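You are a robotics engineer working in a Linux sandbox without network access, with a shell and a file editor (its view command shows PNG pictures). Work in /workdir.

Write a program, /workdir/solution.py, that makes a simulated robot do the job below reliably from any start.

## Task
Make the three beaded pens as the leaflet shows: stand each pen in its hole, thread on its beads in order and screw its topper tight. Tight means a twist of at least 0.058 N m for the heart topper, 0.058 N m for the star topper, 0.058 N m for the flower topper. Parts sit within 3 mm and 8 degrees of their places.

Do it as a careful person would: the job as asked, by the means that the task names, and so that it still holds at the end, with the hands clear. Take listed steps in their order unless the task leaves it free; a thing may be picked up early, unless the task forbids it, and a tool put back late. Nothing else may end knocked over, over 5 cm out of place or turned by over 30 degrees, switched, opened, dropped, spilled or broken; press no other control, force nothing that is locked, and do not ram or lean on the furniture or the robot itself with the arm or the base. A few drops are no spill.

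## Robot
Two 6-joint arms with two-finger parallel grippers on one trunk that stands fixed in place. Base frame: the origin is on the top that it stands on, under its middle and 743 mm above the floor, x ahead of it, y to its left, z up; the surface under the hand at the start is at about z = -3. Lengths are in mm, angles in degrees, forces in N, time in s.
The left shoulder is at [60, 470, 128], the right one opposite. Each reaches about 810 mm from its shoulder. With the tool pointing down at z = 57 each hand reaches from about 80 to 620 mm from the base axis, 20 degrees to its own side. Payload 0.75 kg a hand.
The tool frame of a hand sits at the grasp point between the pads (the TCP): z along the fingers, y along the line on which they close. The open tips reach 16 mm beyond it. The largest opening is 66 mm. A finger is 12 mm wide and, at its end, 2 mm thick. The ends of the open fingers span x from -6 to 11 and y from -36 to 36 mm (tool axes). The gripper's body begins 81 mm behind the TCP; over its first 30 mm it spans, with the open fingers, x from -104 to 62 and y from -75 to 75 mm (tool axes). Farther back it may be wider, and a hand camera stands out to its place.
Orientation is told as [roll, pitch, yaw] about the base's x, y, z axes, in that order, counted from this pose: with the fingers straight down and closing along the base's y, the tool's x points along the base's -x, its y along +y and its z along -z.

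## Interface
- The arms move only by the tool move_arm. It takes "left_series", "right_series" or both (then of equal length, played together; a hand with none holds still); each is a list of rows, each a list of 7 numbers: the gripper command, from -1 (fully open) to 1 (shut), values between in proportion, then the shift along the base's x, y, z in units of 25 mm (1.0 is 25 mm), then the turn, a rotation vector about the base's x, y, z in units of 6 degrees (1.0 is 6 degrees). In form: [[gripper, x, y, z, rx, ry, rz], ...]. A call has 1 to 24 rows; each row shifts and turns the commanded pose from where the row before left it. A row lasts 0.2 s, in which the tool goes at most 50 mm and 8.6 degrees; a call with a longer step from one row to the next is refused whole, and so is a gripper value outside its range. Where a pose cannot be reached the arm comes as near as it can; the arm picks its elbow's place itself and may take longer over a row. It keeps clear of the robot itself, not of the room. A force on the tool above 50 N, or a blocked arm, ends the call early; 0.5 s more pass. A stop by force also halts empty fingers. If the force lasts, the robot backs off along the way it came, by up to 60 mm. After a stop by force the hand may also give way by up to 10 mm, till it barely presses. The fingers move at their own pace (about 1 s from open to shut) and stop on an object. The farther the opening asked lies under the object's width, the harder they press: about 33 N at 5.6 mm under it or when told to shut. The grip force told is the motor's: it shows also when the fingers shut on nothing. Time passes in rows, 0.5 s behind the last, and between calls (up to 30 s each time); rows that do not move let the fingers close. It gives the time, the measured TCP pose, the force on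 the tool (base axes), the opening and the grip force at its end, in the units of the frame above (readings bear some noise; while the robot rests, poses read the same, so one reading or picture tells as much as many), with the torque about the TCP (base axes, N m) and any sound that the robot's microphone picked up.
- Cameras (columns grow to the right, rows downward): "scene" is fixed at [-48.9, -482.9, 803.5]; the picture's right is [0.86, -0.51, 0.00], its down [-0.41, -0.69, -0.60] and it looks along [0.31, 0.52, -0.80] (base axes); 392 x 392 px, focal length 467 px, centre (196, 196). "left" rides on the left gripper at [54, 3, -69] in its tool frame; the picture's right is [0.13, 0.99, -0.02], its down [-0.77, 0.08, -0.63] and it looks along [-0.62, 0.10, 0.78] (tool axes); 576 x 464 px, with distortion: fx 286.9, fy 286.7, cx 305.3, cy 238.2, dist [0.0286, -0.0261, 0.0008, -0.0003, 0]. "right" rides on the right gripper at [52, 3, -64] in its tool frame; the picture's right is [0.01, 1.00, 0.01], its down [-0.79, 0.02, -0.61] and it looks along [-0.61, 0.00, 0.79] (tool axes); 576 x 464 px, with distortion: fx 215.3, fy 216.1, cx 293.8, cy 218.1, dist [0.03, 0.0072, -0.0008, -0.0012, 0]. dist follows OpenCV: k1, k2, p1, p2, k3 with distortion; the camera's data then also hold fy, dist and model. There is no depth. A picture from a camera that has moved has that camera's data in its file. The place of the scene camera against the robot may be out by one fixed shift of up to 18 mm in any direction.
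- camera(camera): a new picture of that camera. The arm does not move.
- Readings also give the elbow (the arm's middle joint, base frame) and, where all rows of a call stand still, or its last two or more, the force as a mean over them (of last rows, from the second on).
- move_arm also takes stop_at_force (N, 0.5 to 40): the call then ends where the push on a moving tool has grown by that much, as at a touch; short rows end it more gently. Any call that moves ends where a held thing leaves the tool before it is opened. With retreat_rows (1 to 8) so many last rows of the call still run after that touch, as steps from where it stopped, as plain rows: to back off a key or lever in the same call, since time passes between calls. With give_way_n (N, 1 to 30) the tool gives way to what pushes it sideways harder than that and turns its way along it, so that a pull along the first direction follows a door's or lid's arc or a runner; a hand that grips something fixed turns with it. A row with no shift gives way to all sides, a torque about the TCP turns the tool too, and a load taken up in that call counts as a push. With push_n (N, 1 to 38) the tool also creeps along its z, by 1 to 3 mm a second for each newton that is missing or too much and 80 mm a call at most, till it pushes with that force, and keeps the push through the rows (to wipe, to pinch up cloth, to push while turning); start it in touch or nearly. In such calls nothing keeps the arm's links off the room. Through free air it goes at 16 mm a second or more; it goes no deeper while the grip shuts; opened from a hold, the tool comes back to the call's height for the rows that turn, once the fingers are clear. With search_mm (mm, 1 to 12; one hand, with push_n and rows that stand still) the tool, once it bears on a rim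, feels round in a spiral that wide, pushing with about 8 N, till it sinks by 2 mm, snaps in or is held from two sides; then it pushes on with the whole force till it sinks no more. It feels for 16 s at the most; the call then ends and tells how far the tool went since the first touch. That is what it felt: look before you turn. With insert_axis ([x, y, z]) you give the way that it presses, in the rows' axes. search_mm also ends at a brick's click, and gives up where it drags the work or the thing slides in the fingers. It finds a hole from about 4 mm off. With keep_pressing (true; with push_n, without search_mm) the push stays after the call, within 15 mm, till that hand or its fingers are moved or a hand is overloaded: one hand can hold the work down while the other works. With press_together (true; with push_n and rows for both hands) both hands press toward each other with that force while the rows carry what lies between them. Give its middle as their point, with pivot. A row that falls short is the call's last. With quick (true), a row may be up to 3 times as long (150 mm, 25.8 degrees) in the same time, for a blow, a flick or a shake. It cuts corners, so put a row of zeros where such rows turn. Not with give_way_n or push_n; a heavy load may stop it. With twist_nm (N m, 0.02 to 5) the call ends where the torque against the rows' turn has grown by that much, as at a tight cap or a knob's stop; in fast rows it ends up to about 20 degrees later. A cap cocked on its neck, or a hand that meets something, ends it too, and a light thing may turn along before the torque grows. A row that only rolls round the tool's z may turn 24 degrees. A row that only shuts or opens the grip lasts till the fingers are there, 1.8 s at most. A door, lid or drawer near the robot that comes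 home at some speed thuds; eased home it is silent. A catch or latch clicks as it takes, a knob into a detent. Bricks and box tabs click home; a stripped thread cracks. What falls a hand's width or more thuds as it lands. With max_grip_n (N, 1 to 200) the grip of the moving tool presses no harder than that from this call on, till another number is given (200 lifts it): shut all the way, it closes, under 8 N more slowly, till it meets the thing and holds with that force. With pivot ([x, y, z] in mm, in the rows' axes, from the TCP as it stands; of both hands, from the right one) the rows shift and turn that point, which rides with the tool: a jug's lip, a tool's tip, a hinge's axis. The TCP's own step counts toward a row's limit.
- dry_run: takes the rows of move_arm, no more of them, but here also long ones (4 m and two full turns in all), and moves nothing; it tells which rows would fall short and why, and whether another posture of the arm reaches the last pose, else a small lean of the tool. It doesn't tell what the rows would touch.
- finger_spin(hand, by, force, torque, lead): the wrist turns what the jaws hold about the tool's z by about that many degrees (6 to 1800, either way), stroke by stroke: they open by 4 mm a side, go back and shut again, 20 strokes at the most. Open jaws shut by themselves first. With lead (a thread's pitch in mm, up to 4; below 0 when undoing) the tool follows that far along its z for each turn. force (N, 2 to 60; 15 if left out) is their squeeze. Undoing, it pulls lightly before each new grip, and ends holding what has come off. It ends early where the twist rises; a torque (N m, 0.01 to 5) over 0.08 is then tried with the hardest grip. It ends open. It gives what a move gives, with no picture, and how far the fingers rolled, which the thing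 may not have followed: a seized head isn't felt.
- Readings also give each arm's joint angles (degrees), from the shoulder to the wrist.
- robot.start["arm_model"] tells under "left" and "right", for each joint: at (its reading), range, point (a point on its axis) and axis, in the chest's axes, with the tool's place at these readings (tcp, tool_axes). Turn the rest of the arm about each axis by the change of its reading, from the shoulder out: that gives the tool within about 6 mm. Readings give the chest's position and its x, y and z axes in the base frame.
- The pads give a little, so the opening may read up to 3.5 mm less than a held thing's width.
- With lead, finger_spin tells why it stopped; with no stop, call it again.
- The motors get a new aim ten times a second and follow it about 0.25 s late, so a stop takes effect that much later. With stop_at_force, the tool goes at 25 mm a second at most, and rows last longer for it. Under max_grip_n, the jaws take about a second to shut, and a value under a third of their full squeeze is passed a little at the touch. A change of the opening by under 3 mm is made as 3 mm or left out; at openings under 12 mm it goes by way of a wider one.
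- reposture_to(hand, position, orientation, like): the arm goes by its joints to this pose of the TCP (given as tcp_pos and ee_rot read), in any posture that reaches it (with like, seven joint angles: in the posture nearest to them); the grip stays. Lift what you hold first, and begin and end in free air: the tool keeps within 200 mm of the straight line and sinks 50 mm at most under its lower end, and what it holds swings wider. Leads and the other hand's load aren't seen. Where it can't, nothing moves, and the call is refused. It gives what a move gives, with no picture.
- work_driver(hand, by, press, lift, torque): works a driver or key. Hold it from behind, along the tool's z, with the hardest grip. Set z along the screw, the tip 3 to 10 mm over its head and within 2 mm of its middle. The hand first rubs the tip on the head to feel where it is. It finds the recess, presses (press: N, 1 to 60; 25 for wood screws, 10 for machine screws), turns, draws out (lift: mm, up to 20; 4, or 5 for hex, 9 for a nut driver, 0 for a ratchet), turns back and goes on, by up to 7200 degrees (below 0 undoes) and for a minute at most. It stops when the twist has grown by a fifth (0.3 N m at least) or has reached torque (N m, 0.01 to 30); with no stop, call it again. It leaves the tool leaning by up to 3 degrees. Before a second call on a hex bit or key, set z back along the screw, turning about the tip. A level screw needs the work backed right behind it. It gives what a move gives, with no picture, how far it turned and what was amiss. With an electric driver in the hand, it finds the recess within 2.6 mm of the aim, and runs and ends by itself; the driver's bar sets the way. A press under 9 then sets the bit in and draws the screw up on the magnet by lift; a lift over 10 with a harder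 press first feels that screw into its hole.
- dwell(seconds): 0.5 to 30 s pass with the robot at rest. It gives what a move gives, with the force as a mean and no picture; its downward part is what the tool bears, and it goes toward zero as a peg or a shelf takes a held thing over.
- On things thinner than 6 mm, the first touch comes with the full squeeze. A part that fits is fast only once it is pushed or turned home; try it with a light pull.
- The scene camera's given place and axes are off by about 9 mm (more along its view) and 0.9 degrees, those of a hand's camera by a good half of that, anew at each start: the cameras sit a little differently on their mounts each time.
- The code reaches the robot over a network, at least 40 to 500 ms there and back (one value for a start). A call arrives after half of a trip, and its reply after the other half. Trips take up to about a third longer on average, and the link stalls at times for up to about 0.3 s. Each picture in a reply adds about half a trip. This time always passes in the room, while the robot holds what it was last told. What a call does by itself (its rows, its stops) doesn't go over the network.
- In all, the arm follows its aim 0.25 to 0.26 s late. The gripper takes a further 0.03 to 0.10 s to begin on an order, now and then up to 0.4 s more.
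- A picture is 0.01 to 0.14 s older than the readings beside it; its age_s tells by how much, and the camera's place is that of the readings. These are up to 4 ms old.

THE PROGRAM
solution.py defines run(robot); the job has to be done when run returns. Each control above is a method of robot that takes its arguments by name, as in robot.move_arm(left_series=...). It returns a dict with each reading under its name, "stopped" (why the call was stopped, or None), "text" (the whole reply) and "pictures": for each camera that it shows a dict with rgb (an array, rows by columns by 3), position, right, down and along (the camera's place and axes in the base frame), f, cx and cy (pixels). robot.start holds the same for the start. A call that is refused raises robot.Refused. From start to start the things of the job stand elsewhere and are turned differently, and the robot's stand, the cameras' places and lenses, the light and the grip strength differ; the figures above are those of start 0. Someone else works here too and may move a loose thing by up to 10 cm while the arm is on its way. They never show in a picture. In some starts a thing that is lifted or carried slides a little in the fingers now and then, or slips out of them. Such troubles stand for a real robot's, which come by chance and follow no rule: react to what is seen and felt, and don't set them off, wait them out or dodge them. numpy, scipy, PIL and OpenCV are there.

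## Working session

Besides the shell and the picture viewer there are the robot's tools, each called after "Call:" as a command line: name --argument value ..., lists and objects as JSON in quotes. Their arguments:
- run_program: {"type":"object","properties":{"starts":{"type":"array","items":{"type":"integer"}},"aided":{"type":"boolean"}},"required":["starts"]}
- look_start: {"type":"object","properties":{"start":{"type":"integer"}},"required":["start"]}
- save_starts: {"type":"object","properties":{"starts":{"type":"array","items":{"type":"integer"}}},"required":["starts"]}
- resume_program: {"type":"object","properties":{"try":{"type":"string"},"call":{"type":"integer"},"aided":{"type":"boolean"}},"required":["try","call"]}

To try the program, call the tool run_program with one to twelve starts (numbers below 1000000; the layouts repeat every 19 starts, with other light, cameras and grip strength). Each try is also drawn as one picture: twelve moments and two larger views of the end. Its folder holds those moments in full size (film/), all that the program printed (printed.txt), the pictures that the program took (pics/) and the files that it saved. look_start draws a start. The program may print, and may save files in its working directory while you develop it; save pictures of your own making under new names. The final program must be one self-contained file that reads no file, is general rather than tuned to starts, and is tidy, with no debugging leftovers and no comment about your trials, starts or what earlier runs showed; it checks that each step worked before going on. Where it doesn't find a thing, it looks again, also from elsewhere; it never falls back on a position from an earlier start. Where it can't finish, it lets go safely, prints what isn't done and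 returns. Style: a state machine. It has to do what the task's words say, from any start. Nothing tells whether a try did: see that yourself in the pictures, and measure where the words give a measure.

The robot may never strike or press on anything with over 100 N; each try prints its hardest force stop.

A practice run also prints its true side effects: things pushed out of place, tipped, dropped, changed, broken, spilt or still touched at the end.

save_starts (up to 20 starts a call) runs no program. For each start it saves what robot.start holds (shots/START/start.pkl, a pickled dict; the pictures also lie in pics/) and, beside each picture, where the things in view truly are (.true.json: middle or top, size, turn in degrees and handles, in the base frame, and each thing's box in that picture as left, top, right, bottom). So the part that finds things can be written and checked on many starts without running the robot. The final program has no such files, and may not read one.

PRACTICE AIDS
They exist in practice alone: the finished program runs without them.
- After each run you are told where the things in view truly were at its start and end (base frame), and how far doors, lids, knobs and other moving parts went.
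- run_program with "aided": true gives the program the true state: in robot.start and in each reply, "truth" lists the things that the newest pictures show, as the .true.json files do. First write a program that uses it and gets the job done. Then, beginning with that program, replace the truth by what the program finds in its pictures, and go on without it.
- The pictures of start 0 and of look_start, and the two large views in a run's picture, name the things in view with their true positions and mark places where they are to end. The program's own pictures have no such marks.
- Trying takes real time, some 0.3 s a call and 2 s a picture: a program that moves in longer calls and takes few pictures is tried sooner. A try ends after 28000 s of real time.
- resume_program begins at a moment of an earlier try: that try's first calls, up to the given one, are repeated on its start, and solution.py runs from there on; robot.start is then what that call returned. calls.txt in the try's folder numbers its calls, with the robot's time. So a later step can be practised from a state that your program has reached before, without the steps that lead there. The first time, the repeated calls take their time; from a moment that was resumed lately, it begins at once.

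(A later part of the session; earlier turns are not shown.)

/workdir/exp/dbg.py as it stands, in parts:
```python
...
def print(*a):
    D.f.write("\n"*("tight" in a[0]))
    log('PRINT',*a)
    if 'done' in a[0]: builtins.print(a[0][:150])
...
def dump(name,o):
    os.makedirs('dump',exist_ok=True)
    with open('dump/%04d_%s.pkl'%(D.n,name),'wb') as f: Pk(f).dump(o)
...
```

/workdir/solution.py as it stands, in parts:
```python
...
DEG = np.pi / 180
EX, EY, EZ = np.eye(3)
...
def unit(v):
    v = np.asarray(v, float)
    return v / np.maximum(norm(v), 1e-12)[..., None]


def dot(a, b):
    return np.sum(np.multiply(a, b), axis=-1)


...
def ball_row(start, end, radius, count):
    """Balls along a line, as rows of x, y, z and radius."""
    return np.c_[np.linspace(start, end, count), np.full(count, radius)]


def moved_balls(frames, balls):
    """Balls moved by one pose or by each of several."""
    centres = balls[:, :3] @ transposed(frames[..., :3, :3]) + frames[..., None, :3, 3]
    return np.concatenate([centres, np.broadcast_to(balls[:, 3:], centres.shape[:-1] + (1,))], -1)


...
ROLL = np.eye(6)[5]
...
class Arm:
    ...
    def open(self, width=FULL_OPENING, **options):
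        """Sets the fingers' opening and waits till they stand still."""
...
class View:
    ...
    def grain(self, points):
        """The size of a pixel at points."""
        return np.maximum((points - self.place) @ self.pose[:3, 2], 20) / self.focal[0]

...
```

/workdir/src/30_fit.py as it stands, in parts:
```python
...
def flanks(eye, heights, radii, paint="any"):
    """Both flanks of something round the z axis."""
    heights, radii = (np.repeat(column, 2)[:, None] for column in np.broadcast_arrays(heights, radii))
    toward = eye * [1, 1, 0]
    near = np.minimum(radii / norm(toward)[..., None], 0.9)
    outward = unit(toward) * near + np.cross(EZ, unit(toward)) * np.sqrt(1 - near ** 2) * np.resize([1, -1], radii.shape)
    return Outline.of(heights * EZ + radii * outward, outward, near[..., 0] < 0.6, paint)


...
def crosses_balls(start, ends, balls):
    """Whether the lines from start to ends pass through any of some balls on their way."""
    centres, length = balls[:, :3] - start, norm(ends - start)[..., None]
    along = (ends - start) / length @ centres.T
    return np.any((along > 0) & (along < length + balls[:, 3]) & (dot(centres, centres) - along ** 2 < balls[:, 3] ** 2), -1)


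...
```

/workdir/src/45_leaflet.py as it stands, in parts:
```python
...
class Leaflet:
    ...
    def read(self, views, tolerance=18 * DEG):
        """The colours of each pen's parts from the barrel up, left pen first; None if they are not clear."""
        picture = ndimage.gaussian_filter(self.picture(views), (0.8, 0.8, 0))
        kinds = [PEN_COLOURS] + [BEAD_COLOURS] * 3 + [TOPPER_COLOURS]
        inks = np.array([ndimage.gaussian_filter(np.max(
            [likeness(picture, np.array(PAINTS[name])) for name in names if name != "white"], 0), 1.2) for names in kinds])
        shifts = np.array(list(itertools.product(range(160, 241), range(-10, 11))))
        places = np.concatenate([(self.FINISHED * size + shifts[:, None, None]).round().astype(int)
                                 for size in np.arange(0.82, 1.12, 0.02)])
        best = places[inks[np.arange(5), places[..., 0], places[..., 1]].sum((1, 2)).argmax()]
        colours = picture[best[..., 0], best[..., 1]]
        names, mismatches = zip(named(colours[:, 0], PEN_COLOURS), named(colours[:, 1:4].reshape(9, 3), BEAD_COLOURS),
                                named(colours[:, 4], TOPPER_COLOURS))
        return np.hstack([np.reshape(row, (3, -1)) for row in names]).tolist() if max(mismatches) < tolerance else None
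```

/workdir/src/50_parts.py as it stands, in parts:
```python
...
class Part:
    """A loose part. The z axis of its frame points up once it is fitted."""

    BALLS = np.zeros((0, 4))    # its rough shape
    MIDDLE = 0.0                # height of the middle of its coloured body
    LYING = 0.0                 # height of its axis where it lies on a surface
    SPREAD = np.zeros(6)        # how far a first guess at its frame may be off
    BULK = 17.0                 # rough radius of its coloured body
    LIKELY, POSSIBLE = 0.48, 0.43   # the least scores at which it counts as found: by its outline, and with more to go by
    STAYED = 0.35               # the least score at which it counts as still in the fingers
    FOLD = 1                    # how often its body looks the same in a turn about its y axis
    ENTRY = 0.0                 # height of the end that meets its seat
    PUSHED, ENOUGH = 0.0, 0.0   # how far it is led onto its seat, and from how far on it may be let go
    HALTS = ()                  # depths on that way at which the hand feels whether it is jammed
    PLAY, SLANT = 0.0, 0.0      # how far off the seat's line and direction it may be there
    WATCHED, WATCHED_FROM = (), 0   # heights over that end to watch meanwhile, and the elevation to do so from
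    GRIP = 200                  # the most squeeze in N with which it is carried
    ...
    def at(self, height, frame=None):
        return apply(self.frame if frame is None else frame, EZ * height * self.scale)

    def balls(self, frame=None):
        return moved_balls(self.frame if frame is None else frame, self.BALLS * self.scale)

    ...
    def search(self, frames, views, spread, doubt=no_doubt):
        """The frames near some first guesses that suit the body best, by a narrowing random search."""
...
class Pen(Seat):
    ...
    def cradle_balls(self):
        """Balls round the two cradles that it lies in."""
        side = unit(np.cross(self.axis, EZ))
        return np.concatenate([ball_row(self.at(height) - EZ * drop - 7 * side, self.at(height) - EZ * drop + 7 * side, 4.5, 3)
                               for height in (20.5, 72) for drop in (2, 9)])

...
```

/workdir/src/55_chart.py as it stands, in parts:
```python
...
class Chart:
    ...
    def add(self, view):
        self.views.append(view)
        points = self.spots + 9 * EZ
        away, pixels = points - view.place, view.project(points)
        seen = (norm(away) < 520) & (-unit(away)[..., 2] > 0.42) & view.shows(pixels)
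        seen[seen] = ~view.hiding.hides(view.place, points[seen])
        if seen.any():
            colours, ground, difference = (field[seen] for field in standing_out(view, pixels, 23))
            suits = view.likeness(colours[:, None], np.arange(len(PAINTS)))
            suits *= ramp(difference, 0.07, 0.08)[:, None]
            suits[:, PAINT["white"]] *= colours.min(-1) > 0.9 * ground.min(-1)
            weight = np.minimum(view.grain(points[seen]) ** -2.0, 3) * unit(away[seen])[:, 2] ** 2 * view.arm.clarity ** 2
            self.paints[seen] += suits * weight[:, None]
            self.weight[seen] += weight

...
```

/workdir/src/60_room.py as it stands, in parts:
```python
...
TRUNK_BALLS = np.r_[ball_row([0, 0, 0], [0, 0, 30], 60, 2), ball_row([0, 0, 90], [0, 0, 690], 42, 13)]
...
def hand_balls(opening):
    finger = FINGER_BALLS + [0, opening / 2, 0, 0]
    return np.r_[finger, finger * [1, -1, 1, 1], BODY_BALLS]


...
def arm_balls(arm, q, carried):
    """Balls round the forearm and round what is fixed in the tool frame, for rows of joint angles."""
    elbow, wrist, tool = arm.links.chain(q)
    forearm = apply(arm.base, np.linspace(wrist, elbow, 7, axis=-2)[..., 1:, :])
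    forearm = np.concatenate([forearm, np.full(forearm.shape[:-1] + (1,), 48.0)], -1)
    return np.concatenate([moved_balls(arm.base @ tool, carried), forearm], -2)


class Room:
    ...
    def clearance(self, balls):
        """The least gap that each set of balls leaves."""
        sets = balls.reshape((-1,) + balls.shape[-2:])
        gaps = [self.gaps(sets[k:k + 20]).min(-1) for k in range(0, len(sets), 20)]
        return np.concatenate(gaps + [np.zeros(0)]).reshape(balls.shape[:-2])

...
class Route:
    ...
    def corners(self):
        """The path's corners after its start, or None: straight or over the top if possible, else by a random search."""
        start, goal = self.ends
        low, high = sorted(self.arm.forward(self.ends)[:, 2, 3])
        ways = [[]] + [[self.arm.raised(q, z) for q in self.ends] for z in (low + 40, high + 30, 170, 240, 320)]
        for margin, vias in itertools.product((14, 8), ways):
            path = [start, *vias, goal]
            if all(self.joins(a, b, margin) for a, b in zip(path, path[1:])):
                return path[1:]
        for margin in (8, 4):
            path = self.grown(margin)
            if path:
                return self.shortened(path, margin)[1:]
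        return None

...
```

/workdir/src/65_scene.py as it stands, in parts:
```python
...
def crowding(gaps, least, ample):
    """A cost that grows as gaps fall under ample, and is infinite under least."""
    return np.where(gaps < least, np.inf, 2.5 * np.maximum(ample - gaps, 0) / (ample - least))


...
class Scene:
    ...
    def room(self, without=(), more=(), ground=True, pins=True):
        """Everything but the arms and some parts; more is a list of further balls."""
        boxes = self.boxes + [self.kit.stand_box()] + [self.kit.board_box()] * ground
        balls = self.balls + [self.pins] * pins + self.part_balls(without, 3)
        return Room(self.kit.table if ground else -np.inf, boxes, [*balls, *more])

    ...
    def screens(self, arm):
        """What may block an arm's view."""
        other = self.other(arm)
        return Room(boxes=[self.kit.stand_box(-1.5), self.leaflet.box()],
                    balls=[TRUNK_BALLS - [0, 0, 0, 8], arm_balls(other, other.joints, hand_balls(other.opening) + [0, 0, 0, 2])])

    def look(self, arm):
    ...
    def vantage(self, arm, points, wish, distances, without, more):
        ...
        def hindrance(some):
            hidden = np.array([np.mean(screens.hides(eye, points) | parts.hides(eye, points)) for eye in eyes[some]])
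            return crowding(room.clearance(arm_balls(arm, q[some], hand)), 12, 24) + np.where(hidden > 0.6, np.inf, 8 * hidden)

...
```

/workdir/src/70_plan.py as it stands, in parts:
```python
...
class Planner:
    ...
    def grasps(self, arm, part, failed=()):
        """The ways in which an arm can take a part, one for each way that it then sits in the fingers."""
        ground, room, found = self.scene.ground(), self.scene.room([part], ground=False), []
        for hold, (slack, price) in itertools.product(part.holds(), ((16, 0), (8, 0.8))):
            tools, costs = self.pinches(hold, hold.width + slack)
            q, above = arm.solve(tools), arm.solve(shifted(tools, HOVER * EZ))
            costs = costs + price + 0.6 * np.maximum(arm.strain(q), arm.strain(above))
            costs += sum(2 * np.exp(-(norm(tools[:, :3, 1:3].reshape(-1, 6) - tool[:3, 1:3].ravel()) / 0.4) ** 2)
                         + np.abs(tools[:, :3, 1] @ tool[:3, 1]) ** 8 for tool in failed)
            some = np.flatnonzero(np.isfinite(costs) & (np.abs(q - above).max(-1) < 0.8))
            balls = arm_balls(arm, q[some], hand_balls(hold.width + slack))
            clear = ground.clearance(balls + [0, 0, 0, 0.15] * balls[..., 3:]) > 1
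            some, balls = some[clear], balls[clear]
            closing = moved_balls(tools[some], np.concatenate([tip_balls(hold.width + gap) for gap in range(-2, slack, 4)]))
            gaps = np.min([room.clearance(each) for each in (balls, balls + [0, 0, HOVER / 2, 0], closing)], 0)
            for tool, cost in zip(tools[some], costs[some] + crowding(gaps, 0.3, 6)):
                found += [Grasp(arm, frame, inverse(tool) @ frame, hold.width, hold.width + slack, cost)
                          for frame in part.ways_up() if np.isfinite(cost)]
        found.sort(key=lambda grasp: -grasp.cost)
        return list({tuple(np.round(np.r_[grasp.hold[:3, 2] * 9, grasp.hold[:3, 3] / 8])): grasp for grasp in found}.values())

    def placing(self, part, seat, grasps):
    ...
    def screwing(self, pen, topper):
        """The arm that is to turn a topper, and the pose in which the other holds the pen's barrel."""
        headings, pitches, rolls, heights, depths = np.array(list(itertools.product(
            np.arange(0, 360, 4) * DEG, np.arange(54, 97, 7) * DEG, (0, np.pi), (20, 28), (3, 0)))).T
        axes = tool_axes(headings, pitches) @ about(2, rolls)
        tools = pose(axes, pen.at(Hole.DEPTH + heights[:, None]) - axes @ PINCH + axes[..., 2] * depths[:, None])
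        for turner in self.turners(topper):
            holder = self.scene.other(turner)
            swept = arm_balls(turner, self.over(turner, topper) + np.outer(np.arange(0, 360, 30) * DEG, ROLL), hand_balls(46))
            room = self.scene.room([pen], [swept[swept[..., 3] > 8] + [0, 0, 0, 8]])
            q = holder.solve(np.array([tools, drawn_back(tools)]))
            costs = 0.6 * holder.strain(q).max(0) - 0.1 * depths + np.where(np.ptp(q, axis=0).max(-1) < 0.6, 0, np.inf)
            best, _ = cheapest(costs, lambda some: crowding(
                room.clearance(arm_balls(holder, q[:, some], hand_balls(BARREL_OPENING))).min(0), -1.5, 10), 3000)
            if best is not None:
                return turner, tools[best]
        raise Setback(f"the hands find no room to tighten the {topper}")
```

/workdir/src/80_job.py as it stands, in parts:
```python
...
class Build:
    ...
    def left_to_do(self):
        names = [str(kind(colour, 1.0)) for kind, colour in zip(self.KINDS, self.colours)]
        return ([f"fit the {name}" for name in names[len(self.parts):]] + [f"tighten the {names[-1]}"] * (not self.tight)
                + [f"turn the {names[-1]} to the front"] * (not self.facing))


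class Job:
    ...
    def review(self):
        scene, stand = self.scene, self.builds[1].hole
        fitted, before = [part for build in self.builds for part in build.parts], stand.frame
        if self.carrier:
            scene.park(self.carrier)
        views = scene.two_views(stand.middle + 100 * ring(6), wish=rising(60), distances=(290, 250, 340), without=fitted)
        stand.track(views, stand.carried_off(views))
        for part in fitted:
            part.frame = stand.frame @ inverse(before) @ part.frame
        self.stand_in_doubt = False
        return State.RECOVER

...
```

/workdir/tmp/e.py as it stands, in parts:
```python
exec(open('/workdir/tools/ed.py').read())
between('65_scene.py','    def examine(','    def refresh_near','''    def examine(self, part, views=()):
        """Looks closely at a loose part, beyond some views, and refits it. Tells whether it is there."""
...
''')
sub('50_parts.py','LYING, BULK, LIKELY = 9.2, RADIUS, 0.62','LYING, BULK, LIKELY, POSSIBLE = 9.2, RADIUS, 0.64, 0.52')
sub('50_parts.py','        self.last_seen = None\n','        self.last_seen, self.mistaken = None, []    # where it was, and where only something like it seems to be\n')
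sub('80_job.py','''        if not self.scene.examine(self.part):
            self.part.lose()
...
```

```bash
cd /workdir && cp solution.py tmp/before_wrap.py && python3 - <<'E'
def sub(f,a,b):
    p='src/'+f; s=open(p).read(); assert s.count(a)==1,(f,a,s.count(a)); open(p,'w').write(s.replace(a,b))
sub('30_fit.py',"    outward = unit(toward) * near + np.cross(EZ, unit(toward)) * np.sqrt(1 - near ** 2) * np.resize([1, -1], radii.shape)",
"    outward = (unit(toward) * near\n               + np.cross(EZ, unit(toward)) * np.sqrt(1 - near ** 2) * np.resize([1, -1], radii.shape))")
sub('30_fit.py',"(along < length + balls[:, 3]) & (dot(centres","(along < length + balls[:, 3])\n                  & (dot(centres")
sub('45_leaflet.py','0), 1.2) for names in kinds])','0), 1.2)\n            for names in kinds])')
sub('50_parts.py',"# the least scores at which it counts as found: by its outline, and with more to go by","# the least scores at which it counts as found: by outline, or with more to go by")
sub('50_parts.py',"ball_row(self.at(height) - EZ * drop - 7 * side, self.at","ball_row(self.at(height) - EZ * drop - 7 * side,\n                                        self.at")
sub('55_chart.py',"weight = np.minimum(view.grain(points[seen]) ** -2.0, 3) * unit(away[seen])[:, 2] ** 2 * view.arm.clarity ** 2",
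"weight = (np.minimum(view.grain(points[seen]) ** -2.0, 3) * unit(away[seen])[:, 2] ** 2\n                      * view.arm.clarity ** 2)")
sub('60_room.py',"straight or over the top if possible, else by a random search.","straight, over the top or else by a random search.")
sub('65_scene.py',"balls=[TRUNK_BALLS - [0, 0, 0, 8], arm_balls(","balls=[TRUNK_BALLS - [0, 0, 0, 8],\n                           arm_balls(")
sub('65_scene.py',"return crowding(room.clearance(arm_balls(arm, q[some], hand)), 12, 24) + np.where(hidden > 0.6, np.inf, 8 * hidden)",
"return (crowding(room.clearance(arm_balls(arm, q[some], hand)), 12, 24)\n                    + np.where(hidden > 0.6, np.inf, 8 * hidden))")
sub('70_plan.py',"closing = moved_balls(tools[some], np.concatenate","closing = moved_balls(tools[some],\n                                  np.concatenate")
sub('70_plan.py',"/ 8])): grasp for grasp in found}.values())","/ 8])): grasp\n                     for grasp in found}.values())")
sub('70_plan.py',"* DEG, ROLL), hand_balls(46))","* DEG, ROLL),\n                              hand_balls(46))")
sub('80_job.py','names[len(self.parts):]] + [f"tighten','names[len(self.parts):]]\n                + [f"tighten')
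sub('80_job.py',"distances=(290, 250, 340), without=fitted)","distances=(290, 250, 340),\n                                without=fitted)")
E
./build.sh final && python3 -c "
import ast
print(ast.dump(ast.parse(open('solution.py').read())).replace('straight, over the top or else by a random search.','')==ast.dump(ast.parse(open('tmp/before_wrap.py').read())).replace('straight or over the top if possible, else by a random search.',''))"; awk 'length>120' solution.py | wc -l; cp solution.py tmp/final_A.py; tail -5 solution.py
```

```text
True
1
        return State.DONE


def run(robot):
    Job(robot).run()
```

Call:
run_program --starts '[129,130,131,132,133,134,135,136,137,138]'

```text
start 129: the program ran to its end; ended at 1880 s after 978 calls; force stops 0; side effects: none; picture: runs/054_start129/film.png
truly, at the start (base frame, mm): pink pen middle [227.0, 187.0, 17.0], turned -85.0 degrees; white bead middle [247.0, -280.0, 12.0], turned -56.0 degrees; red bead middle [426.0, -301.0, 0.0], turned 132.0 degrees; pink bead middle [110.0, -40.0, 0.0], turned 78.0 degrees; teal pen middle [223.0, 238.0, 17.0], turned -85.0 degrees; blue bead middle [194.0, -222.0, 12.0], turned -140.0 degrees; white bead middle [376.0, -142.0, 12.0], turned 99.0 degrees; teal bead middle [289.0, -209.0, 12.0], turned -75.0 degrees; purple pen middle [232.0, 135.0, 17.0], turned -85.0 degrees; yellow bead middle [415.0, -199.0, 0.0], turned -76.0 degrees; purple bead middle [294.0, -249.0, 12.0], turned -84.0 degrees; white bead middle [103.0, -141.0, 0.0], turned 12.0 degrees; heart topper middle [196.0, -132.0, 9.0], turned 8.0 degrees; star topper middle [99.0, 120.0, -3.0], turned 45.0 degrees; flower topper middle [212.0, -181.0, 9.0], turned -91.0 degrees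; leaflet middle [521.0, 117.0, 116.0], turned -94.0 degrees
truly, at the end (base frame, mm): pink pen middle [267.0, 53.0, 78.0], turned 180.0 degrees; white bead middle [275.0, -82.0, 133.0], turned -7.0 degrees; red bead middle [268.0, 53.0, 116.0], turned -119.0 degrees; pink bead middle [267.0, 55.0, 133.0], turned 149.0 degrees; teal pen middle [273.0, -14.0, 78.0], turned 8.0 degrees; blue bead middle [273.0, -14.0, 98.0], turned 132.0 degrees; white bead middle [268.0, 53.0, 98.0], turned -166.0 degrees; teal bead middle [274.0, -13.0, 133.0], turned -159.0 degrees; purple pen middle [277.0, -82.0, 78.0], turned 102.0 degrees; yellow bead middle [276.0, -81.0, 98.0], turned -51.0 degrees; purple bead middle [275.0, -82.0, 116.0], turned -134.0 degrees; white bead middle [274.0, -13.0, 116.0], turned -68.0 degrees; heart topper middle [268.0, 55.0, 158.0], turned 95.0 degrees; star topper middle [275.0, -12.0, 159.0], turned 96.0 degrees; flower topper middle [274.0, -82.0, 159.0], turned 96.0 degrees; teal t-shirt middle [305.0, 504.0, 27.0], its own corners (two of the hem, then the upper outer ends) [[224.0, 501.0, -7.0], [298.0, 526.0, -7.0], [330.0, 407.0, -7.0], [238.0, 571.0, -6.0]], the middle of its top edge [401.0, 459.0, -7.0], 17% lying open
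the flower topper is tight at 0.14 N m
the star topper is tight at 0.15 N m
the heart topper is tight at 0.14 N m
all three pens are done

start 130: the program ran to its end; ended at 2869 s after 1407 calls; force stops 0; side effects: none; picture: runs/054_start130/film.png
truly, at the start (base frame, mm): pink pen middle [281.0, 198.0, 20.0], turned -91.0 degrees; white bead middle [130.0, -135.0, 4.0], turned 109.0 degrees; red bead middle [354.0, -319.0, 4.0], turned -14.0 degrees; pink bead middle [182.0, -238.0, 4.0], turned 40.0 degrees; teal pen middle [281.0, 250.0, 20.0], turned -91.0 degrees; blue bead middle [313.0, -134.0, 15.0], turned -179.0 degrees; white bead middle [406.0, -115.0, 15.0], turned 179.0 degrees; teal bead middle [243.0, -218.0, 15.0], turned 147.0 degrees; purple pen middle [280.0, 146.0, 20.0], turned -91.0 degrees; yellow bead middle [427.0, -84.0, 4.0], turned -178.0 degrees; purple bead middle [174.0, -56.0, 4.0], turned -49.0 degrees; white bead middle [172.0, -112.0, 4.0], turned 15.0 degrees; heart topper middle [244.0, -29.0, 12.0], turned -112.0 degrees; star topper middle [173.0, 87.0, 1.0], turned 126.0 degrees; flower topper middle [198.0, -177.0, 12.0], turned -12.0 degrees; pen stand middle [305.0, -4.0, 27.0], turned -91.0 degrees
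truly, at the end (base frame, mm): pink pen middle [264.0, 34.0, 82.0], turned -31.0 degrees; white bead middle [282.0, -98.0, 137.0], turned -132.0 degrees; red bead middle [265.0, 33.0, 119.0], turned 104.0 degrees; pink bead middle [266.0, 33.0, 137.0], turned -40.0 degrees; teal pen middle [272.0, -31.0, 82.0], turned 23.0 degrees; blue bead middle [273.0, -31.0, 101.0], turned -125.0 degrees; white bead middle [274.0, -31.0, 119.0], turned -118.0 degrees; teal bead middle [274.0, -32.0, 137.0], turned -122.0 degrees; purple pen middle [280.0, -97.0, 82.0], turned -119.0 degrees; yellow bead middle [281.0, -98.0, 101.0], turned 162.0 degrees; purple bead middle [281.0, -98.0, 119.0], turned 70.0 degrees; white bead middle [265.0, 33.0, 101.0], turned -111.0 degrees; heart topper middle [266.0, 32.0, 162.0], turned -84.0 degrees; star topper middle [275.0, -32.0, 163.0], turned -85.0 degrees; flower topper middle [282.0, -98.0, 163.0], turned 96.0 degrees; blue towel middle [379.0, -492.0, 20.0], its own corners [[296.0, -439.0, -2.0], [360.0, -584.0, -2.0], [313.0, -577.0, 33.0], [488.0, -366.0, -2.0]], 25% lying open
the flower topper is tight at 0.14 N m
the star topper is tight at 0.16 N m
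tighten: the fingers have lost the pink pen
tighten: the fingers have lost the pink pen
tighten: the fingers have lost the pink pen
tighten: the fingers have lost the pink pen
tighten: the fingers have missed the pink pen
tighten: the fingers have missed the pink pen
tighten: the fingers have lost the pink pen
tighten: the fingers have lost the pink pen
the heart topper is tight at 0.18 N m
all three pens are done

start 131: the program ran to its end; ended at 2331 s after 1064 calls; force stops 0; side effects: none; picture: runs/054_start131/film.png
truly, at the start (base frame, mm): pink pen middle [272.0, 167.0, 19.0], turned -93.0 degrees; white bead middle [164.0, -322.0, 13.0], turned -113.0 degrees; red bead middle [376.0, -311.0, 13.0], turned 85.0 degrees; pink bead middle [249.0, -376.0, 1.0], turned 48.0 degrees; teal pen middle [275.0, 222.0, 19.0], turned -93.0 degrees; blue bead middle [180.0, -60.0, 13.0], turned 25.0 degrees; white bead middle [346.0, -148.0, 13.0], turned 168.0 degrees; teal bead middle [255.0, -309.0, 13.0], turned -115.0 degrees; purple pen middle [269.0, 112.0, 19.0], turned -93.0 degrees; yellow bead middle [289.0, -232.0, 13.0], turned 38.0 degrees; purple bead middle [135.0, -71.0, 1.0], turned -36.0 degrees; white bead middle [137.0, -167.0, 1.0], turned 140.0 degrees; heart topper middle [202.0, -142.0, 10.0], turned 53.0 degrees; star topper middle [74.0, 87.0, -2.0], turned -4.0 degrees; flower topper middle [45.0, -263.0, -2.0], turned 22.0 degrees; teal t-shirt middle [396.0, 458.0, 27.0], its own corners (two of the hem, then the upper outer ends) [[316.0, 467.0, -7.0], [392.0, 481.0, -7.0], [407.0, 359.0, -7.0], [340.0, 534.0, -6.0]], the middle of its top edge [485.0, 400.0, -7.0], 17% lying open
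truly, at the end (base frame, mm): pink pen middle [291.0, 20.0, 84.0], turned 82.0 degrees; white bead middle [284.0, -51.0, 123.0], turned 125.0 degrees; red bead middle [292.0, 22.0, 123.0], turned 79.0 degrees; pink bead middle [293.0, 22.0, 142.0], turned -9.0 degrees; teal pen middle [285.0, -51.0, 84.0], turned 141.0 degrees; blue bead middle [284.0, -51.0, 104.0], turned 39.0 degrees; white bead middle [292.0, 21.0, 104.0], turned -7.0 degrees; teal bead middle [283.0, -51.0, 142.0], turned -51.0 degrees; purple pen middle [283.0, -123.0, 84.0], turned -85.0 degrees; yellow bead middle [282.0, -124.0, 104.0], turned 114.0 degrees; purple bead middle [282.0, -125.0, 123.0], turned 0.0 degrees; white bead middle [282.0, -125.0, 142.0], turned 178.0 degrees; heart topper middle [293.0, 22.0, 168.0], turned -94.0 degrees; star topper middle [282.0, -51.0, 170.0], turned -92.0 degrees; flower topper middle [282.0, -126.0, 170.0], turned 89.0 degrees; teal t-shirt middle [396.0, 458.0, 27.0], its own corners (two of the hem, then the upper outer ends) [[316.0, 467.0, -7.0], [392.0, 481.0, -7.0], [407.0, 359.0, -7.0], [340.0, 534.0, -6.0]], the middle of its top edge [485.0, 400.0, -7.0], 17% lying open
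locate: the white bead has to be looked for anew
the flower topper is tight at 0.17 N m
the star topper is tight at 0.14 N m
the heart topper is tight at 0.15 N m
all three pens are done

start 132: the program ran to its end; ended at 2257 s after 1040 calls; force stops 0; side effects: none; picture: runs/054_start132/film.png
truly, at the start (base frame, mm): pink pen middle [301.0, 256.0, 25.0], turned -96.0 degrees; white bead middle [182.0, -113.0, 20.0], turned 24.0 degrees; red bead middle [375.0, -298.0, 8.0], turned -144.0 degrees; pink bead middle [136.0, -50.0, 7.0], turned -63.0 degrees; purple pen middle [295.0, 201.0, 25.0], turned -96.0 degrees; blue bead middle [261.0, -92.0, 20.0], turned 93.0 degrees; white bead middle [424.0, -135.0, 7.0], turned -144.0 degrees; purple bead middle [260.0, -280.0, 7.0], turned 6.0 degrees; teal pen middle [307.0, 311.0, 25.0], turned -96.0 degrees; yellow bead middle [367.0, -134.0, 20.0], turned -76.0 degrees; teal bead middle [259.0, -164.0, 20.0], turned 2.0 degrees; white bead middle [108.0, -151.0, 7.0], turned 134.0 degrees; heart topper middle [200.0, -157.0, 17.0], turned -76.0 degrees; star topper middle [127.0, 111.0, 4.0], turned 21.0 degrees; flower topper middle [179.0, -9.0, 13.0], turned -34.0 degrees; pen stand middle [306.0, 41.0, 32.0], turned -96.0 degrees
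truly, at the end (base frame, mm): pink pen middle [303.0, 108.0, 90.0], turned 156.0 degrees; white bead middle [302.0, 107.0, 111.0], turned 107.0 degrees; red bead middle [302.0, 107.0, 130.0], turned -59.0 degrees; pink bead middle [303.0, 107.0, 148.0], turned 7.0 degrees; purple pen middle [294.0, 40.0, 90.0], turned -81.0 degrees; blue bead middle [294.0, 40.0, 111.0], turned -139.0 degrees; white bead middle [285.0, -27.0, 148.0], turned 29.0 degrees; purple bead middle [296.0, 40.0, 148.0], turned 3.0 degrees; teal pen middle [283.0, -29.0, 90.0], turned -95.0 degrees; yellow bead middle [284.0, -28.0, 111.0], turned 31.0 degrees; teal bead middle [284.0, -28.0, 130.0], turned 167.0 degrees; white bead middle [295.0, 41.0, 130.0], turned -24.0 degrees; heart topper middle [303.0, 106.0, 175.0], turned -99.0 degrees; star topper middle [297.0, 40.0, 176.0], turned -98.0 degrees; flower topper middle [285.0, -27.0, 176.0], turned 86.0 degrees; blue towel middle [331.0, -452.0, 23.0], its own corners [[254.0, -392.0, 1.0], [304.0, -542.0, 1.0], [257.0, -530.0, 36.0], [452.0, -337.0, 1.0]], 25% lying open
locate: the white bead has to be looked for anew
the flower topper is tight at 0.15 N m
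the star topper is tight at 0.13 N m
the heart topper is tight at 0.14 N m
all three pens are done

start 133: the program ran to its end; ended at 2274 s after 1141 calls; force stops 0; side effects: none; picture: runs/054_start133/film.png
truly, at the start (base frame, mm): pink pen middle [311.0, 182.0, 25.0], turned -92.0 degrees; white bead middle [230.0, -261.0, 20.0], turned -2.0 degrees; red bead middle [354.0, -315.0, 20.0], turned 25.0 degrees; pink bead middle [180.0, -80.0, 7.0], turned 115.0 degrees; purple pen middle [309.0, 126.0, 25.0], turned -92.0 degrees; blue bead middle [153.0, -289.0, 7.0], turned -149.0 degrees; white bead middle [441.0, 24.0, 20.0], turned 5.0 degrees; purple bead middle [179.0, -116.0, 7.0], turned 55.0 degrees; teal pen middle [313.0, 238.0, 25.0], turned -92.0 degrees; yellow bead middle [401.0, -120.0, 20.0], turned 160.0 degrees; teal bead middle [275.0, -204.0, 20.0], turned -23.0 degrees; white bead middle [272.0, -64.0, 20.0], turned -142.0 degrees; heart topper middle [169.0, -194.0, 4.0], turned 142.0 degrees; star topper middle [160.0, 52.0, 4.0], turned -112.0 degrees; flower topper middle [149.0, -50.0, 4.0], turned 101.0 degrees; pen stand middle [331.0, -37.0, 32.0], turned -92.0 degrees
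truly, at the end (base frame, mm): pink pen middle [336.0, 34.0, 92.0], turned 45.0 degrees; white bead middle [332.0, -105.0, 151.0], turned -23.0 degrees; red bead middle [335.0, 34.0, 132.0], turned 35.0 degrees; pink bead middle [334.0, 34.0, 151.0], turned 54.0 degrees; purple pen middle [335.0, -39.0, 92.0], turned 91.0 degrees; blue bead middle [334.0, -40.0, 113.0], turned -29.0 degrees; white bead middle [336.0, 35.0, 113.0], turned -82.0 degrees; purple bead middle [335.0, -41.0, 151.0], turned 44.0 degrees; teal pen middle [332.0, -108.0, 92.0], turned 145.0 degrees; yellow bead middle [332.0, -107.0, 113.0], turned 159.0 degrees; teal bead middle [332.0, -106.0, 132.0], turned -11.0 degrees; white bead middle [335.0, -40.0, 132.0], turned 134.0 degrees; heart topper middle [334.0, 35.0, 178.0], turned -92.0 degrees; star topper middle [334.0, -42.0, 179.0], turned -93.0 degrees; flower topper middle [331.0, -105.0, 179.0], turned -94.0 degrees; blue towel middle [392.0, -527.0, 22.0], its own corners [[311.0, -472.0, 0.0], [371.0, -619.0, 0.0], [324.0, -611.0, 35.0], [505.0, -404.0, 0.0]], 25% lying open
the flower topper is tight at 0.18 N m
locate: the star topper has to be looked for anew
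the star topper is tight at 0.15 N m
tighten: the fingers have missed the heart topper
the heart topper is tight at 0.15 N m
all three pens are done

start 134: the program ran to its end; ended at 1997 s after 1006 calls; force stops 0; side effects: none; picture: runs/054_start134/film.png
truly, at the start (base frame, mm): pink pen middle [292.0, 137.0, 22.0], turned -92.0 degrees; white bead middle [253.0, -327.0, 17.0], turned -100.0 degrees; red bead middle [423.0, -313.0, 6.0], turned 88.0 degrees; pink bead middle [132.0, -160.0, 6.0], turned -117.0 degrees; purple pen middle [290.0, 86.0, 22.0], turned -92.0 degrees; blue bead middle [295.0, -380.0, 6.0], turned -69.0 degrees; white bead middle [421.0, -204.0, 6.0], turned 102.0 degrees; purple bead middle [207.0, -184.0, 17.0], turned 53.0 degrees; teal pen middle [294.0, 187.0, 22.0], turned -92.0 degrees; yellow bead middle [376.0, -55.0, 17.0], turned 96.0 degrees; teal bead middle [245.0, -172.0, 17.0], turned 33.0 degrees; white bead middle [251.0, -72.0, 17.0], turned -158.0 degrees; heart topper middle [133.0, -97.0, 3.0], turned -171.0 degrees; star topper middle [80.0, 31.0, 3.0], turned -166.0 degrees; flower topper middle [175.0, -299.0, 3.0], turned -21.0 degrees; pen stand middle [311.0, -60.0, 29.0], turned -92.0 degrees
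truly, at the end (base frame, mm): pink pen middle [313.0, 0.0, 82.0], turned 106.0 degrees; white bead middle [311.0, -132.0, 135.0], turned 107.0 degrees; red bead middle [313.0, 1.0, 118.0], turned -19.0 degrees; pink bead middle [313.0, 1.0, 135.0], turned 83.0 degrees; purple pen middle [310.0, -67.0, 82.0], turned -25.0 degrees; blue bead middle [310.0, -68.0, 101.0], turned 158.0 degrees; white bead middle [310.0, -68.0, 118.0], turned -112.0 degrees; purple bead middle [310.0, -69.0, 135.0], turned -89.0 degrees; teal pen middle [310.0, -131.0, 82.0], turned 111.0 degrees; yellow bead middle [310.0, -132.0, 101.0], turned -111.0 degrees; teal bead middle [310.0, -132.0, 118.0], turned -124.0 degrees; white bead middle [313.0, 0.0, 101.0], turned 5.0 degrees; heart topper middle [313.0, 1.0, 160.0], turned 88.0 degrees; star topper middle [310.0, -69.0, 161.0], turned -91.0 degrees; flower topper middle [312.0, -132.0, 161.0], turned -90.0 degrees; blue towel middle [375.0, -550.0, 22.0], its own corners [[294.0, -495.0, 0.0], [354.0, -641.0, 0.0], [307.0, -633.0, 35.0], [487.0, -426.0, 0.0]], 25% lying open
the flower topper is tight at 0.15 N m
the star topper is tight at 0.14 N m
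the heart topper is tight at 0.16 N m
all three pens are done

start 135: the program ran to its end; ended at 1966 s after 963 calls; force stops 0; side effects: none; picture: runs/054_start135/film.png
truly, at the start (base frame, mm): pink pen middle [215.0, 159.0, 24.0], turned -94.0 degrees; white bead middle [89.0, -43.0, 7.0], turned -124.0 degrees; red bead middle [250.0, -345.0, 7.0], turned -74.0 degrees; pink bead middle [193.0, -278.0, 19.0], turned 175.0 degrees; teal pen middle [219.0, 210.0, 24.0], turned -94.0 degrees; blue bead middle [143.0, -197.0, 19.0], turned 143.0 degrees; white bead middle [331.0, -17.0, 19.0], turned -135.0 degrees; teal bead middle [113.0, -298.0, 19.0], turned -43.0 degrees; purple pen middle [212.0, 108.0, 24.0], turned -94.0 degrees; yellow bead middle [346.0, -205.0, 7.0], turned -38.0 degrees; purple bead middle [163.0, -116.0, 19.0], turned -99.0 degrees; white bead middle [105.0, -120.0, 7.0], turned 2.0 degrees; heart topper middle [120.0, -252.0, 16.0], turned -1.0 degrees; star topper middle [101.0, 117.0, 4.0], turned 82.0 degrees; flower topper middle [55.0, -158.0, 4.0], turned -56.0 degrees; pen stand middle [228.0, -42.0, 31.0], turned -94.0 degrees
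truly, at the end (base frame, mm): pink pen middle [229.0, 24.0, 85.0], turned 146.0 degrees; white bead middle [226.0, -40.0, 121.0], turned -66.0 degrees; red bead middle [227.0, 24.0, 121.0], turned 129.0 degrees; pink bead middle [227.0, 25.0, 139.0], turned 141.0 degrees; teal pen middle [226.0, -41.0, 85.0], turned 89.0 degrees; blue bead middle [226.0, -41.0, 104.0], turned 102.0 degrees; white bead middle [228.0, 24.0, 104.0], turned -84.0 degrees; teal bead middle [227.0, -40.0, 139.0], turned 133.0 degrees; purple pen middle [220.0, -108.0, 85.0], turned 136.0 degrees; yellow bead middle [219.0, -108.0, 104.0], turned 12.0 degrees; purple bead middle [218.0, -108.0, 121.0], turned 10.0 degrees; white bead middle [218.0, -108.0, 139.0], turned 79.0 degrees; heart topper middle [226.0, 25.0, 164.0], turned -94.0 degrees; star topper middle [227.0, -39.0, 165.0], turned -93.0 degrees; flower topper middle [217.0, -108.0, 165.0], turned 87.0 degrees; teal t-shirt middle [341.0, 462.0, 34.0], its own corners (two of the hem, then the upper outer ends) [[261.0, 472.0, 0.0], [338.0, 485.0, 0.0], [351.0, 363.0, 0.0], [285.0, 539.0, 1.0]], the middle of its top edge [429.0, 403.0, 0.0], 17% lying open
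the flower topper is tight at 0.14 N m
the star topper is tight at 0.15 N m
the heart topper is tight at 0.14 N m
all three pens are done

start 136: the program ran to its end; ended at 1910 s after 982 calls; force stops 0; side effects: none; picture: runs/054_start136/film.png
truly, at the start (base frame, mm): pink pen middle [269.0, 217.0, 22.0], turned -86.0 degrees; white bead middle [259.0, -255.0, 17.0], turned -111.0 degrees; red bead middle [441.0, -259.0, 17.0], turned -27.0 degrees; pink bead middle [301.0, -287.0, 17.0], turned -136.0 degrees; purple pen middle [273.0, 162.0, 22.0], turned -86.0 degrees; blue bead middle [177.0, -173.0, 4.0], turned 34.0 degrees; white bead middle [419.0, -172.0, 17.0], turned -22.0 degrees; purple bead middle [228.0, -31.0, 17.0], turned -77.0 degrees; teal pen middle [265.0, 272.0, 22.0], turned -86.0 degrees; yellow bead middle [442.0, -24.0, 4.0], turned 50.0 degrees; teal bead middle [183.0, -249.0, 4.0], turned -86.0 degrees; white bead middle [233.0, -108.0, 17.0], turned -60.0 degrees; star topper middle [226.0, 111.0, 14.0], turned -158.0 degrees; flower topper middle [187.0, -38.0, 1.0], turned 177.0 degrees; pen stand middle [313.0, 6.0, 29.0], turned -86.0 degrees; pen kit board middle [313.0, 6.0, 8.0], turned -86.0 degrees
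truly, at the end (base frame, mm): pink pen middle [308.0, 75.0, 88.0], turned 101.0 degrees; white bead middle [321.0, -69.0, 146.0], turned 81.0 degrees; red bead middle [307.0, 75.0, 127.0], turned -23.0 degrees; pink bead middle [307.0, 75.0, 146.0], turned 67.0 degrees; purple pen middle [313.0, 6.0, 88.0], turned 70.0 degrees; blue bead middle [313.0, 6.0, 108.0], turned -9.0 degrees; white bead middle [313.0, 6.0, 127.0], turned -36.0 degrees; purple bead middle [312.0, 7.0, 146.0], turned -124.0 degrees; teal pen middle [321.0, -67.0, 88.0], turned 61.0 degrees; yellow bead middle [321.0, -68.0, 108.0], turned -11.0 degrees; teal bead middle [321.0, -69.0, 127.0], turned 166.0 degrees; white bead middle [308.0, 75.0, 108.0], turned -68.0 degrees; heart topper middle [307.0, 75.0, 172.0], turned -87.0 degrees; star topper middle [311.0, 7.0, 174.0], turned -87.0 degrees; flower topper middle [323.0, -70.0, 174.0], turned 95.0 degrees; teal t-shirt middle [354.0, 520.0, 30.0], its own corners (two of the hem, then the upper outer ends) [[274.0, 519.0, -3.0], [348.0, 543.0, -4.0], [378.0, 423.0, -4.0], [289.0, 589.0, -2.0]], the middle of its top edge [450.0, 474.0, -3.0], 17% lying open
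the flower topper is tight at 0.15 N m
the star topper is tight at 0.15 N m
the heart topper is tight at 0.16 N m
all three pens are done

start 137: the program ran to its end; ended at 2138 s after 1042 calls; force stops 0; side effects: none; picture: runs/054_start137/film.png
truly, at the start (base frame, mm): pink pen middle [242.0, 280.0, 24.0], turned -88.0 degrees; white bead middle [146.0, 64.0, 8.0], turned 160.0 degrees; red bead middle [303.0, -201.0, 8.0], turned -138.0 degrees; pink bead middle [295.0, -243.0, 8.0], turned 175.0 degrees; teal pen middle [240.0, 330.0, 24.0], turned -88.0 degrees; blue bead middle [231.0, -161.0, 19.0], turned -96.0 degrees; white bead middle [326.0, -36.0, 19.0], turned 91.0 degrees; teal bead middle [142.0, -48.0, 8.0], turned 129.0 degrees; purple pen middle [243.0, 230.0, 24.0], turned -88.0 degrees; yellow bead middle [398.0, -16.0, 8.0], turned -23.0 degrees; purple bead middle [187.0, -97.0, 19.0], turned -37.0 degrees; white bead middle [258.0, -115.0, 19.0], turned -2.0 degrees; heart topper middle [100.0, 15.0, 5.0], turned -35.0 degrees; star topper middle [81.0, 230.0, 5.0], turned -21.0 degrees; flower topper middle [197.0, 91.0, 27.0], turned -82.0 degrees; leaflet middle [538.0, 132.0, 122.0], turned -94.0 degrees
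truly, at the end (base frame, mm): pink pen middle [267.0, 153.0, 83.0], turned -20.0 degrees; white bead middle [267.0, 153.0, 102.0], turned 52.0 degrees; red bead middle [268.0, 154.0, 119.0], turned 91.0 degrees; pink bead middle [268.0, 154.0, 136.0], turned -118.0 degrees; teal pen middle [268.0, 87.0, 83.0], turned -38.0 degrees; blue bead middle [269.0, 87.0, 102.0], turned -167.0 degrees; white bead middle [269.0, 87.0, 119.0], turned -85.0 degrees; teal bead middle [270.0, 87.0, 136.0], turned 29.0 degrees; purple pen middle [268.0, 25.0, 83.0], turned -86.0 degrees; yellow bead middle [268.0, 26.0, 102.0], turned -142.0 degrees; purple bead middle [269.0, 25.0, 119.0], turned 149.0 degrees; white bead middle [269.0, 26.0, 136.0], turned 177.0 degrees; heart topper middle [268.0, 155.0, 161.0], turned 89.0 degrees; star topper middle [271.0, 86.0, 162.0], turned -88.0 degrees; flower topper middle [269.0, 27.0, 162.0], turned -85.0 degrees; blue towel middle [371.0, -398.0, 24.0], its own corners [[286.0, -349.0, 2.0], [357.0, -491.0, 2.0], [309.0, -486.0, 37.0], [474.0, -267.0, 2.0]], 25% lying open
the flower topper is tight at 0.21 N m
the star topper is tight at 0.13 N m
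the heart topper is tight at 0.15 N m
all three pens are done

start 138: the program ran to its end; ended at 2111 s after 1059 calls; force stops 0; side effects: none; picture: runs/054_start138/film.png
truly, at the start (base frame, mm): pink pen middle [303.0, 277.0, 18.0], turned -85.0 degrees; white bead middle [374.0, -265.0, 1.0], turned 175.0 degrees; red bead middle [470.0, -162.0, 13.0], turned 64.0 degrees; pink bead middle [164.0, -3.0, 1.0], turned 1.0 degrees; purple pen middle [308.0, 223.0, 18.0], turned -85.0 degrees; blue bead middle [208.0, -46.0, 1.0], turned 71.0 degrees; white bead middle [408.0, -55.0, 13.0], turned 1.0 degrees; purple bead middle [293.0, -208.0, 13.0], turned -2.0 degrees; teal pen middle [298.0, 332.0, 18.0], turned -85.0 degrees; yellow bead middle [424.0, 15.0, 13.0], turned -148.0 degrees; teal bead middle [235.0, -166.0, 1.0], turned -170.0 degrees; white bead middle [299.0, -114.0, 13.0], turned 141.0 degrees; heart topper middle [284.0, 70.0, 10.0], turned 26.0 degrees; star topper middle [233.0, 155.0, 10.0], turned -161.0 degrees; flower topper middle [147.0, -34.0, -2.0], turned 30.0 degrees; pen stand middle [350.0, 69.0, 25.0], turned -85.0 degrees
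truly, at the end (base frame, mm): pink pen middle [333.0, 134.0, 83.0], turned -20.0 degrees; white bead middle [365.0, -8.0, 140.0], turned -168.0 degrees; red bead middle [334.0, 134.0, 122.0], turned 179.0 degrees; pink bead middle [335.0, 135.0, 140.0], turned -86.0 degrees; purple pen middle [348.0, 65.0, 83.0], turned 2.0 degrees; blue bead middle [347.0, 65.0, 104.0], turned -30.0 degrees; white bead middle [334.0, 135.0, 103.0], turned 166.0 degrees; purple bead middle [346.0, 66.0, 140.0], turned 107.0 degrees; teal pen middle [365.0, -6.0, 83.0], turned -132.0 degrees; yellow bead middle [365.0, -7.0, 103.0], turned -129.0 degrees; teal bead middle [365.0, -7.0, 122.0], turned -171.0 degrees; white bead middle [347.0, 65.0, 122.0], turned 42.0 degrees; heart topper middle [335.0, 136.0, 167.0], turned -76.0 degrees; star topper middle [345.0, 66.0, 168.0], turned 104.0 degrees; flower topper middle [365.0, -9.0, 168.0], turned -75.0 degrees; blue towel middle [472.0, -409.0, 16.0], its own corners [[384.0, -365.0, -6.0], [463.0, -503.0, -6.0], [415.0, -501.0, 29.0], [568.0, -273.0, -6.0]], 25% lying open
the flower topper is tight at 0.14 N m
the star topper is tight at 0.13 N m
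the heart topper is tight at 0.18 N m
all three pens are done
```

```bash
cd /workdir && sed -n '/def screwing/,$p' src/70_plan.py; grep -n "BARREL_OPENING" src/*.py; ls runs/054_start130 runs/054_start130/pics | tail -60 | tr '\n' ' '; grep -n "max_grip" runs/054_start130/calls.txt | tail -40 | cut -c1-150; head -3 runs/054_start130/calls.txt | cut -c1-300
```

```text
    def screwing(self, pen, topper):
        """The arm that is to turn a topper, and the pose in which the other holds the pen's barrel."""
        headings, pitches, rolls, heights, depths = np.array(list(itertools.product(
            np.arange(0, 360, 4) * DEG, np.arange(54, 97, 7) * DEG, (0, np.pi), (20, 28), (3, 0)))).T
        axes = tool_axes(headings, pitches) @ about(2, rolls)
        tools = pose(axes, pen.at(Hole.DEPTH + heights[:, None]) - axes @ PINCH + axes[..., 2] * depths[:, None])
        for turner in self.turners(topper):
            holder = self.scene.other(turner)
            swept = arm_balls(turner, self.over(turner, topper) + np.outer(np.arange(0, 360, 30) * DEG, ROLL),
                              hand_balls(46))
            room = self.scene.room([pen], [swept[swept[..., 3] > 8] + [0, 0, 0, 8]])
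            q = holder.solve(np.array([tools, drawn_back(tools)]))
            costs = 0.6 * holder.strain(q).max(0) - 0.1 * depths + np.where(np.ptp(q, axis=0).max(-1) < 0.6, 0, np.inf)
            best, _ = cheapest(costs, lambda some: crowding(
                room.clearance(arm_balls(holder, q[:, some], hand_balls(BARREL_OPENING))).min(0), -1.5, 10), 3000)
            if best is not None:
                return turner, tools[best]
        raise Setback(f"the hands find no room to tighten the {topper}")

src/70_plan.py:6:BARREL_OPENING = 27.0
src/70_plan.py:174:                room.clearance(arm_balls(holder, q[:, some], hand_balls(BARREL_OPENING))).min(0), -1.5, 10), 3000)
src/80_job.py:275:        holder.open(BARREL_OPENING)
630_left.json 630_left.png 633_right.json 633_right.png 634_left.json 634_left.png 636_right.json 636_right.png 637_left.json 637_left.png 642_left.json 642_left.png 647_right.json 647_right.png 656_right.json 656_right.png 658_right.json 658_right.png 662_right.json 662_right.png 805_right.json 805_right.png 808_left.json 808_left.png 813_left.json 813_left.png 829_left.json 829_left.png 832_right.json 832_right.png 837_left.json 837_left.png 850_left.json 850_left.png 851_right.json 851_right.png 854_left.json 854_left.png 855_right.json 855_right.png 857_left.json 857_left.png 858_right.json 858_right.png 863_right.json 863_right.png 868_left.json 868_left.png 877_right.json 877_right.png 879_right.json 879_right.png 883_right.json 883_right.png 985_left.json 985_left.png 988_left.json 988_left.png 993_left.json 993_left.png 1 1.8 s reposture_to
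2 3.2 s reposture_to
3 5.2 s move_arm
```

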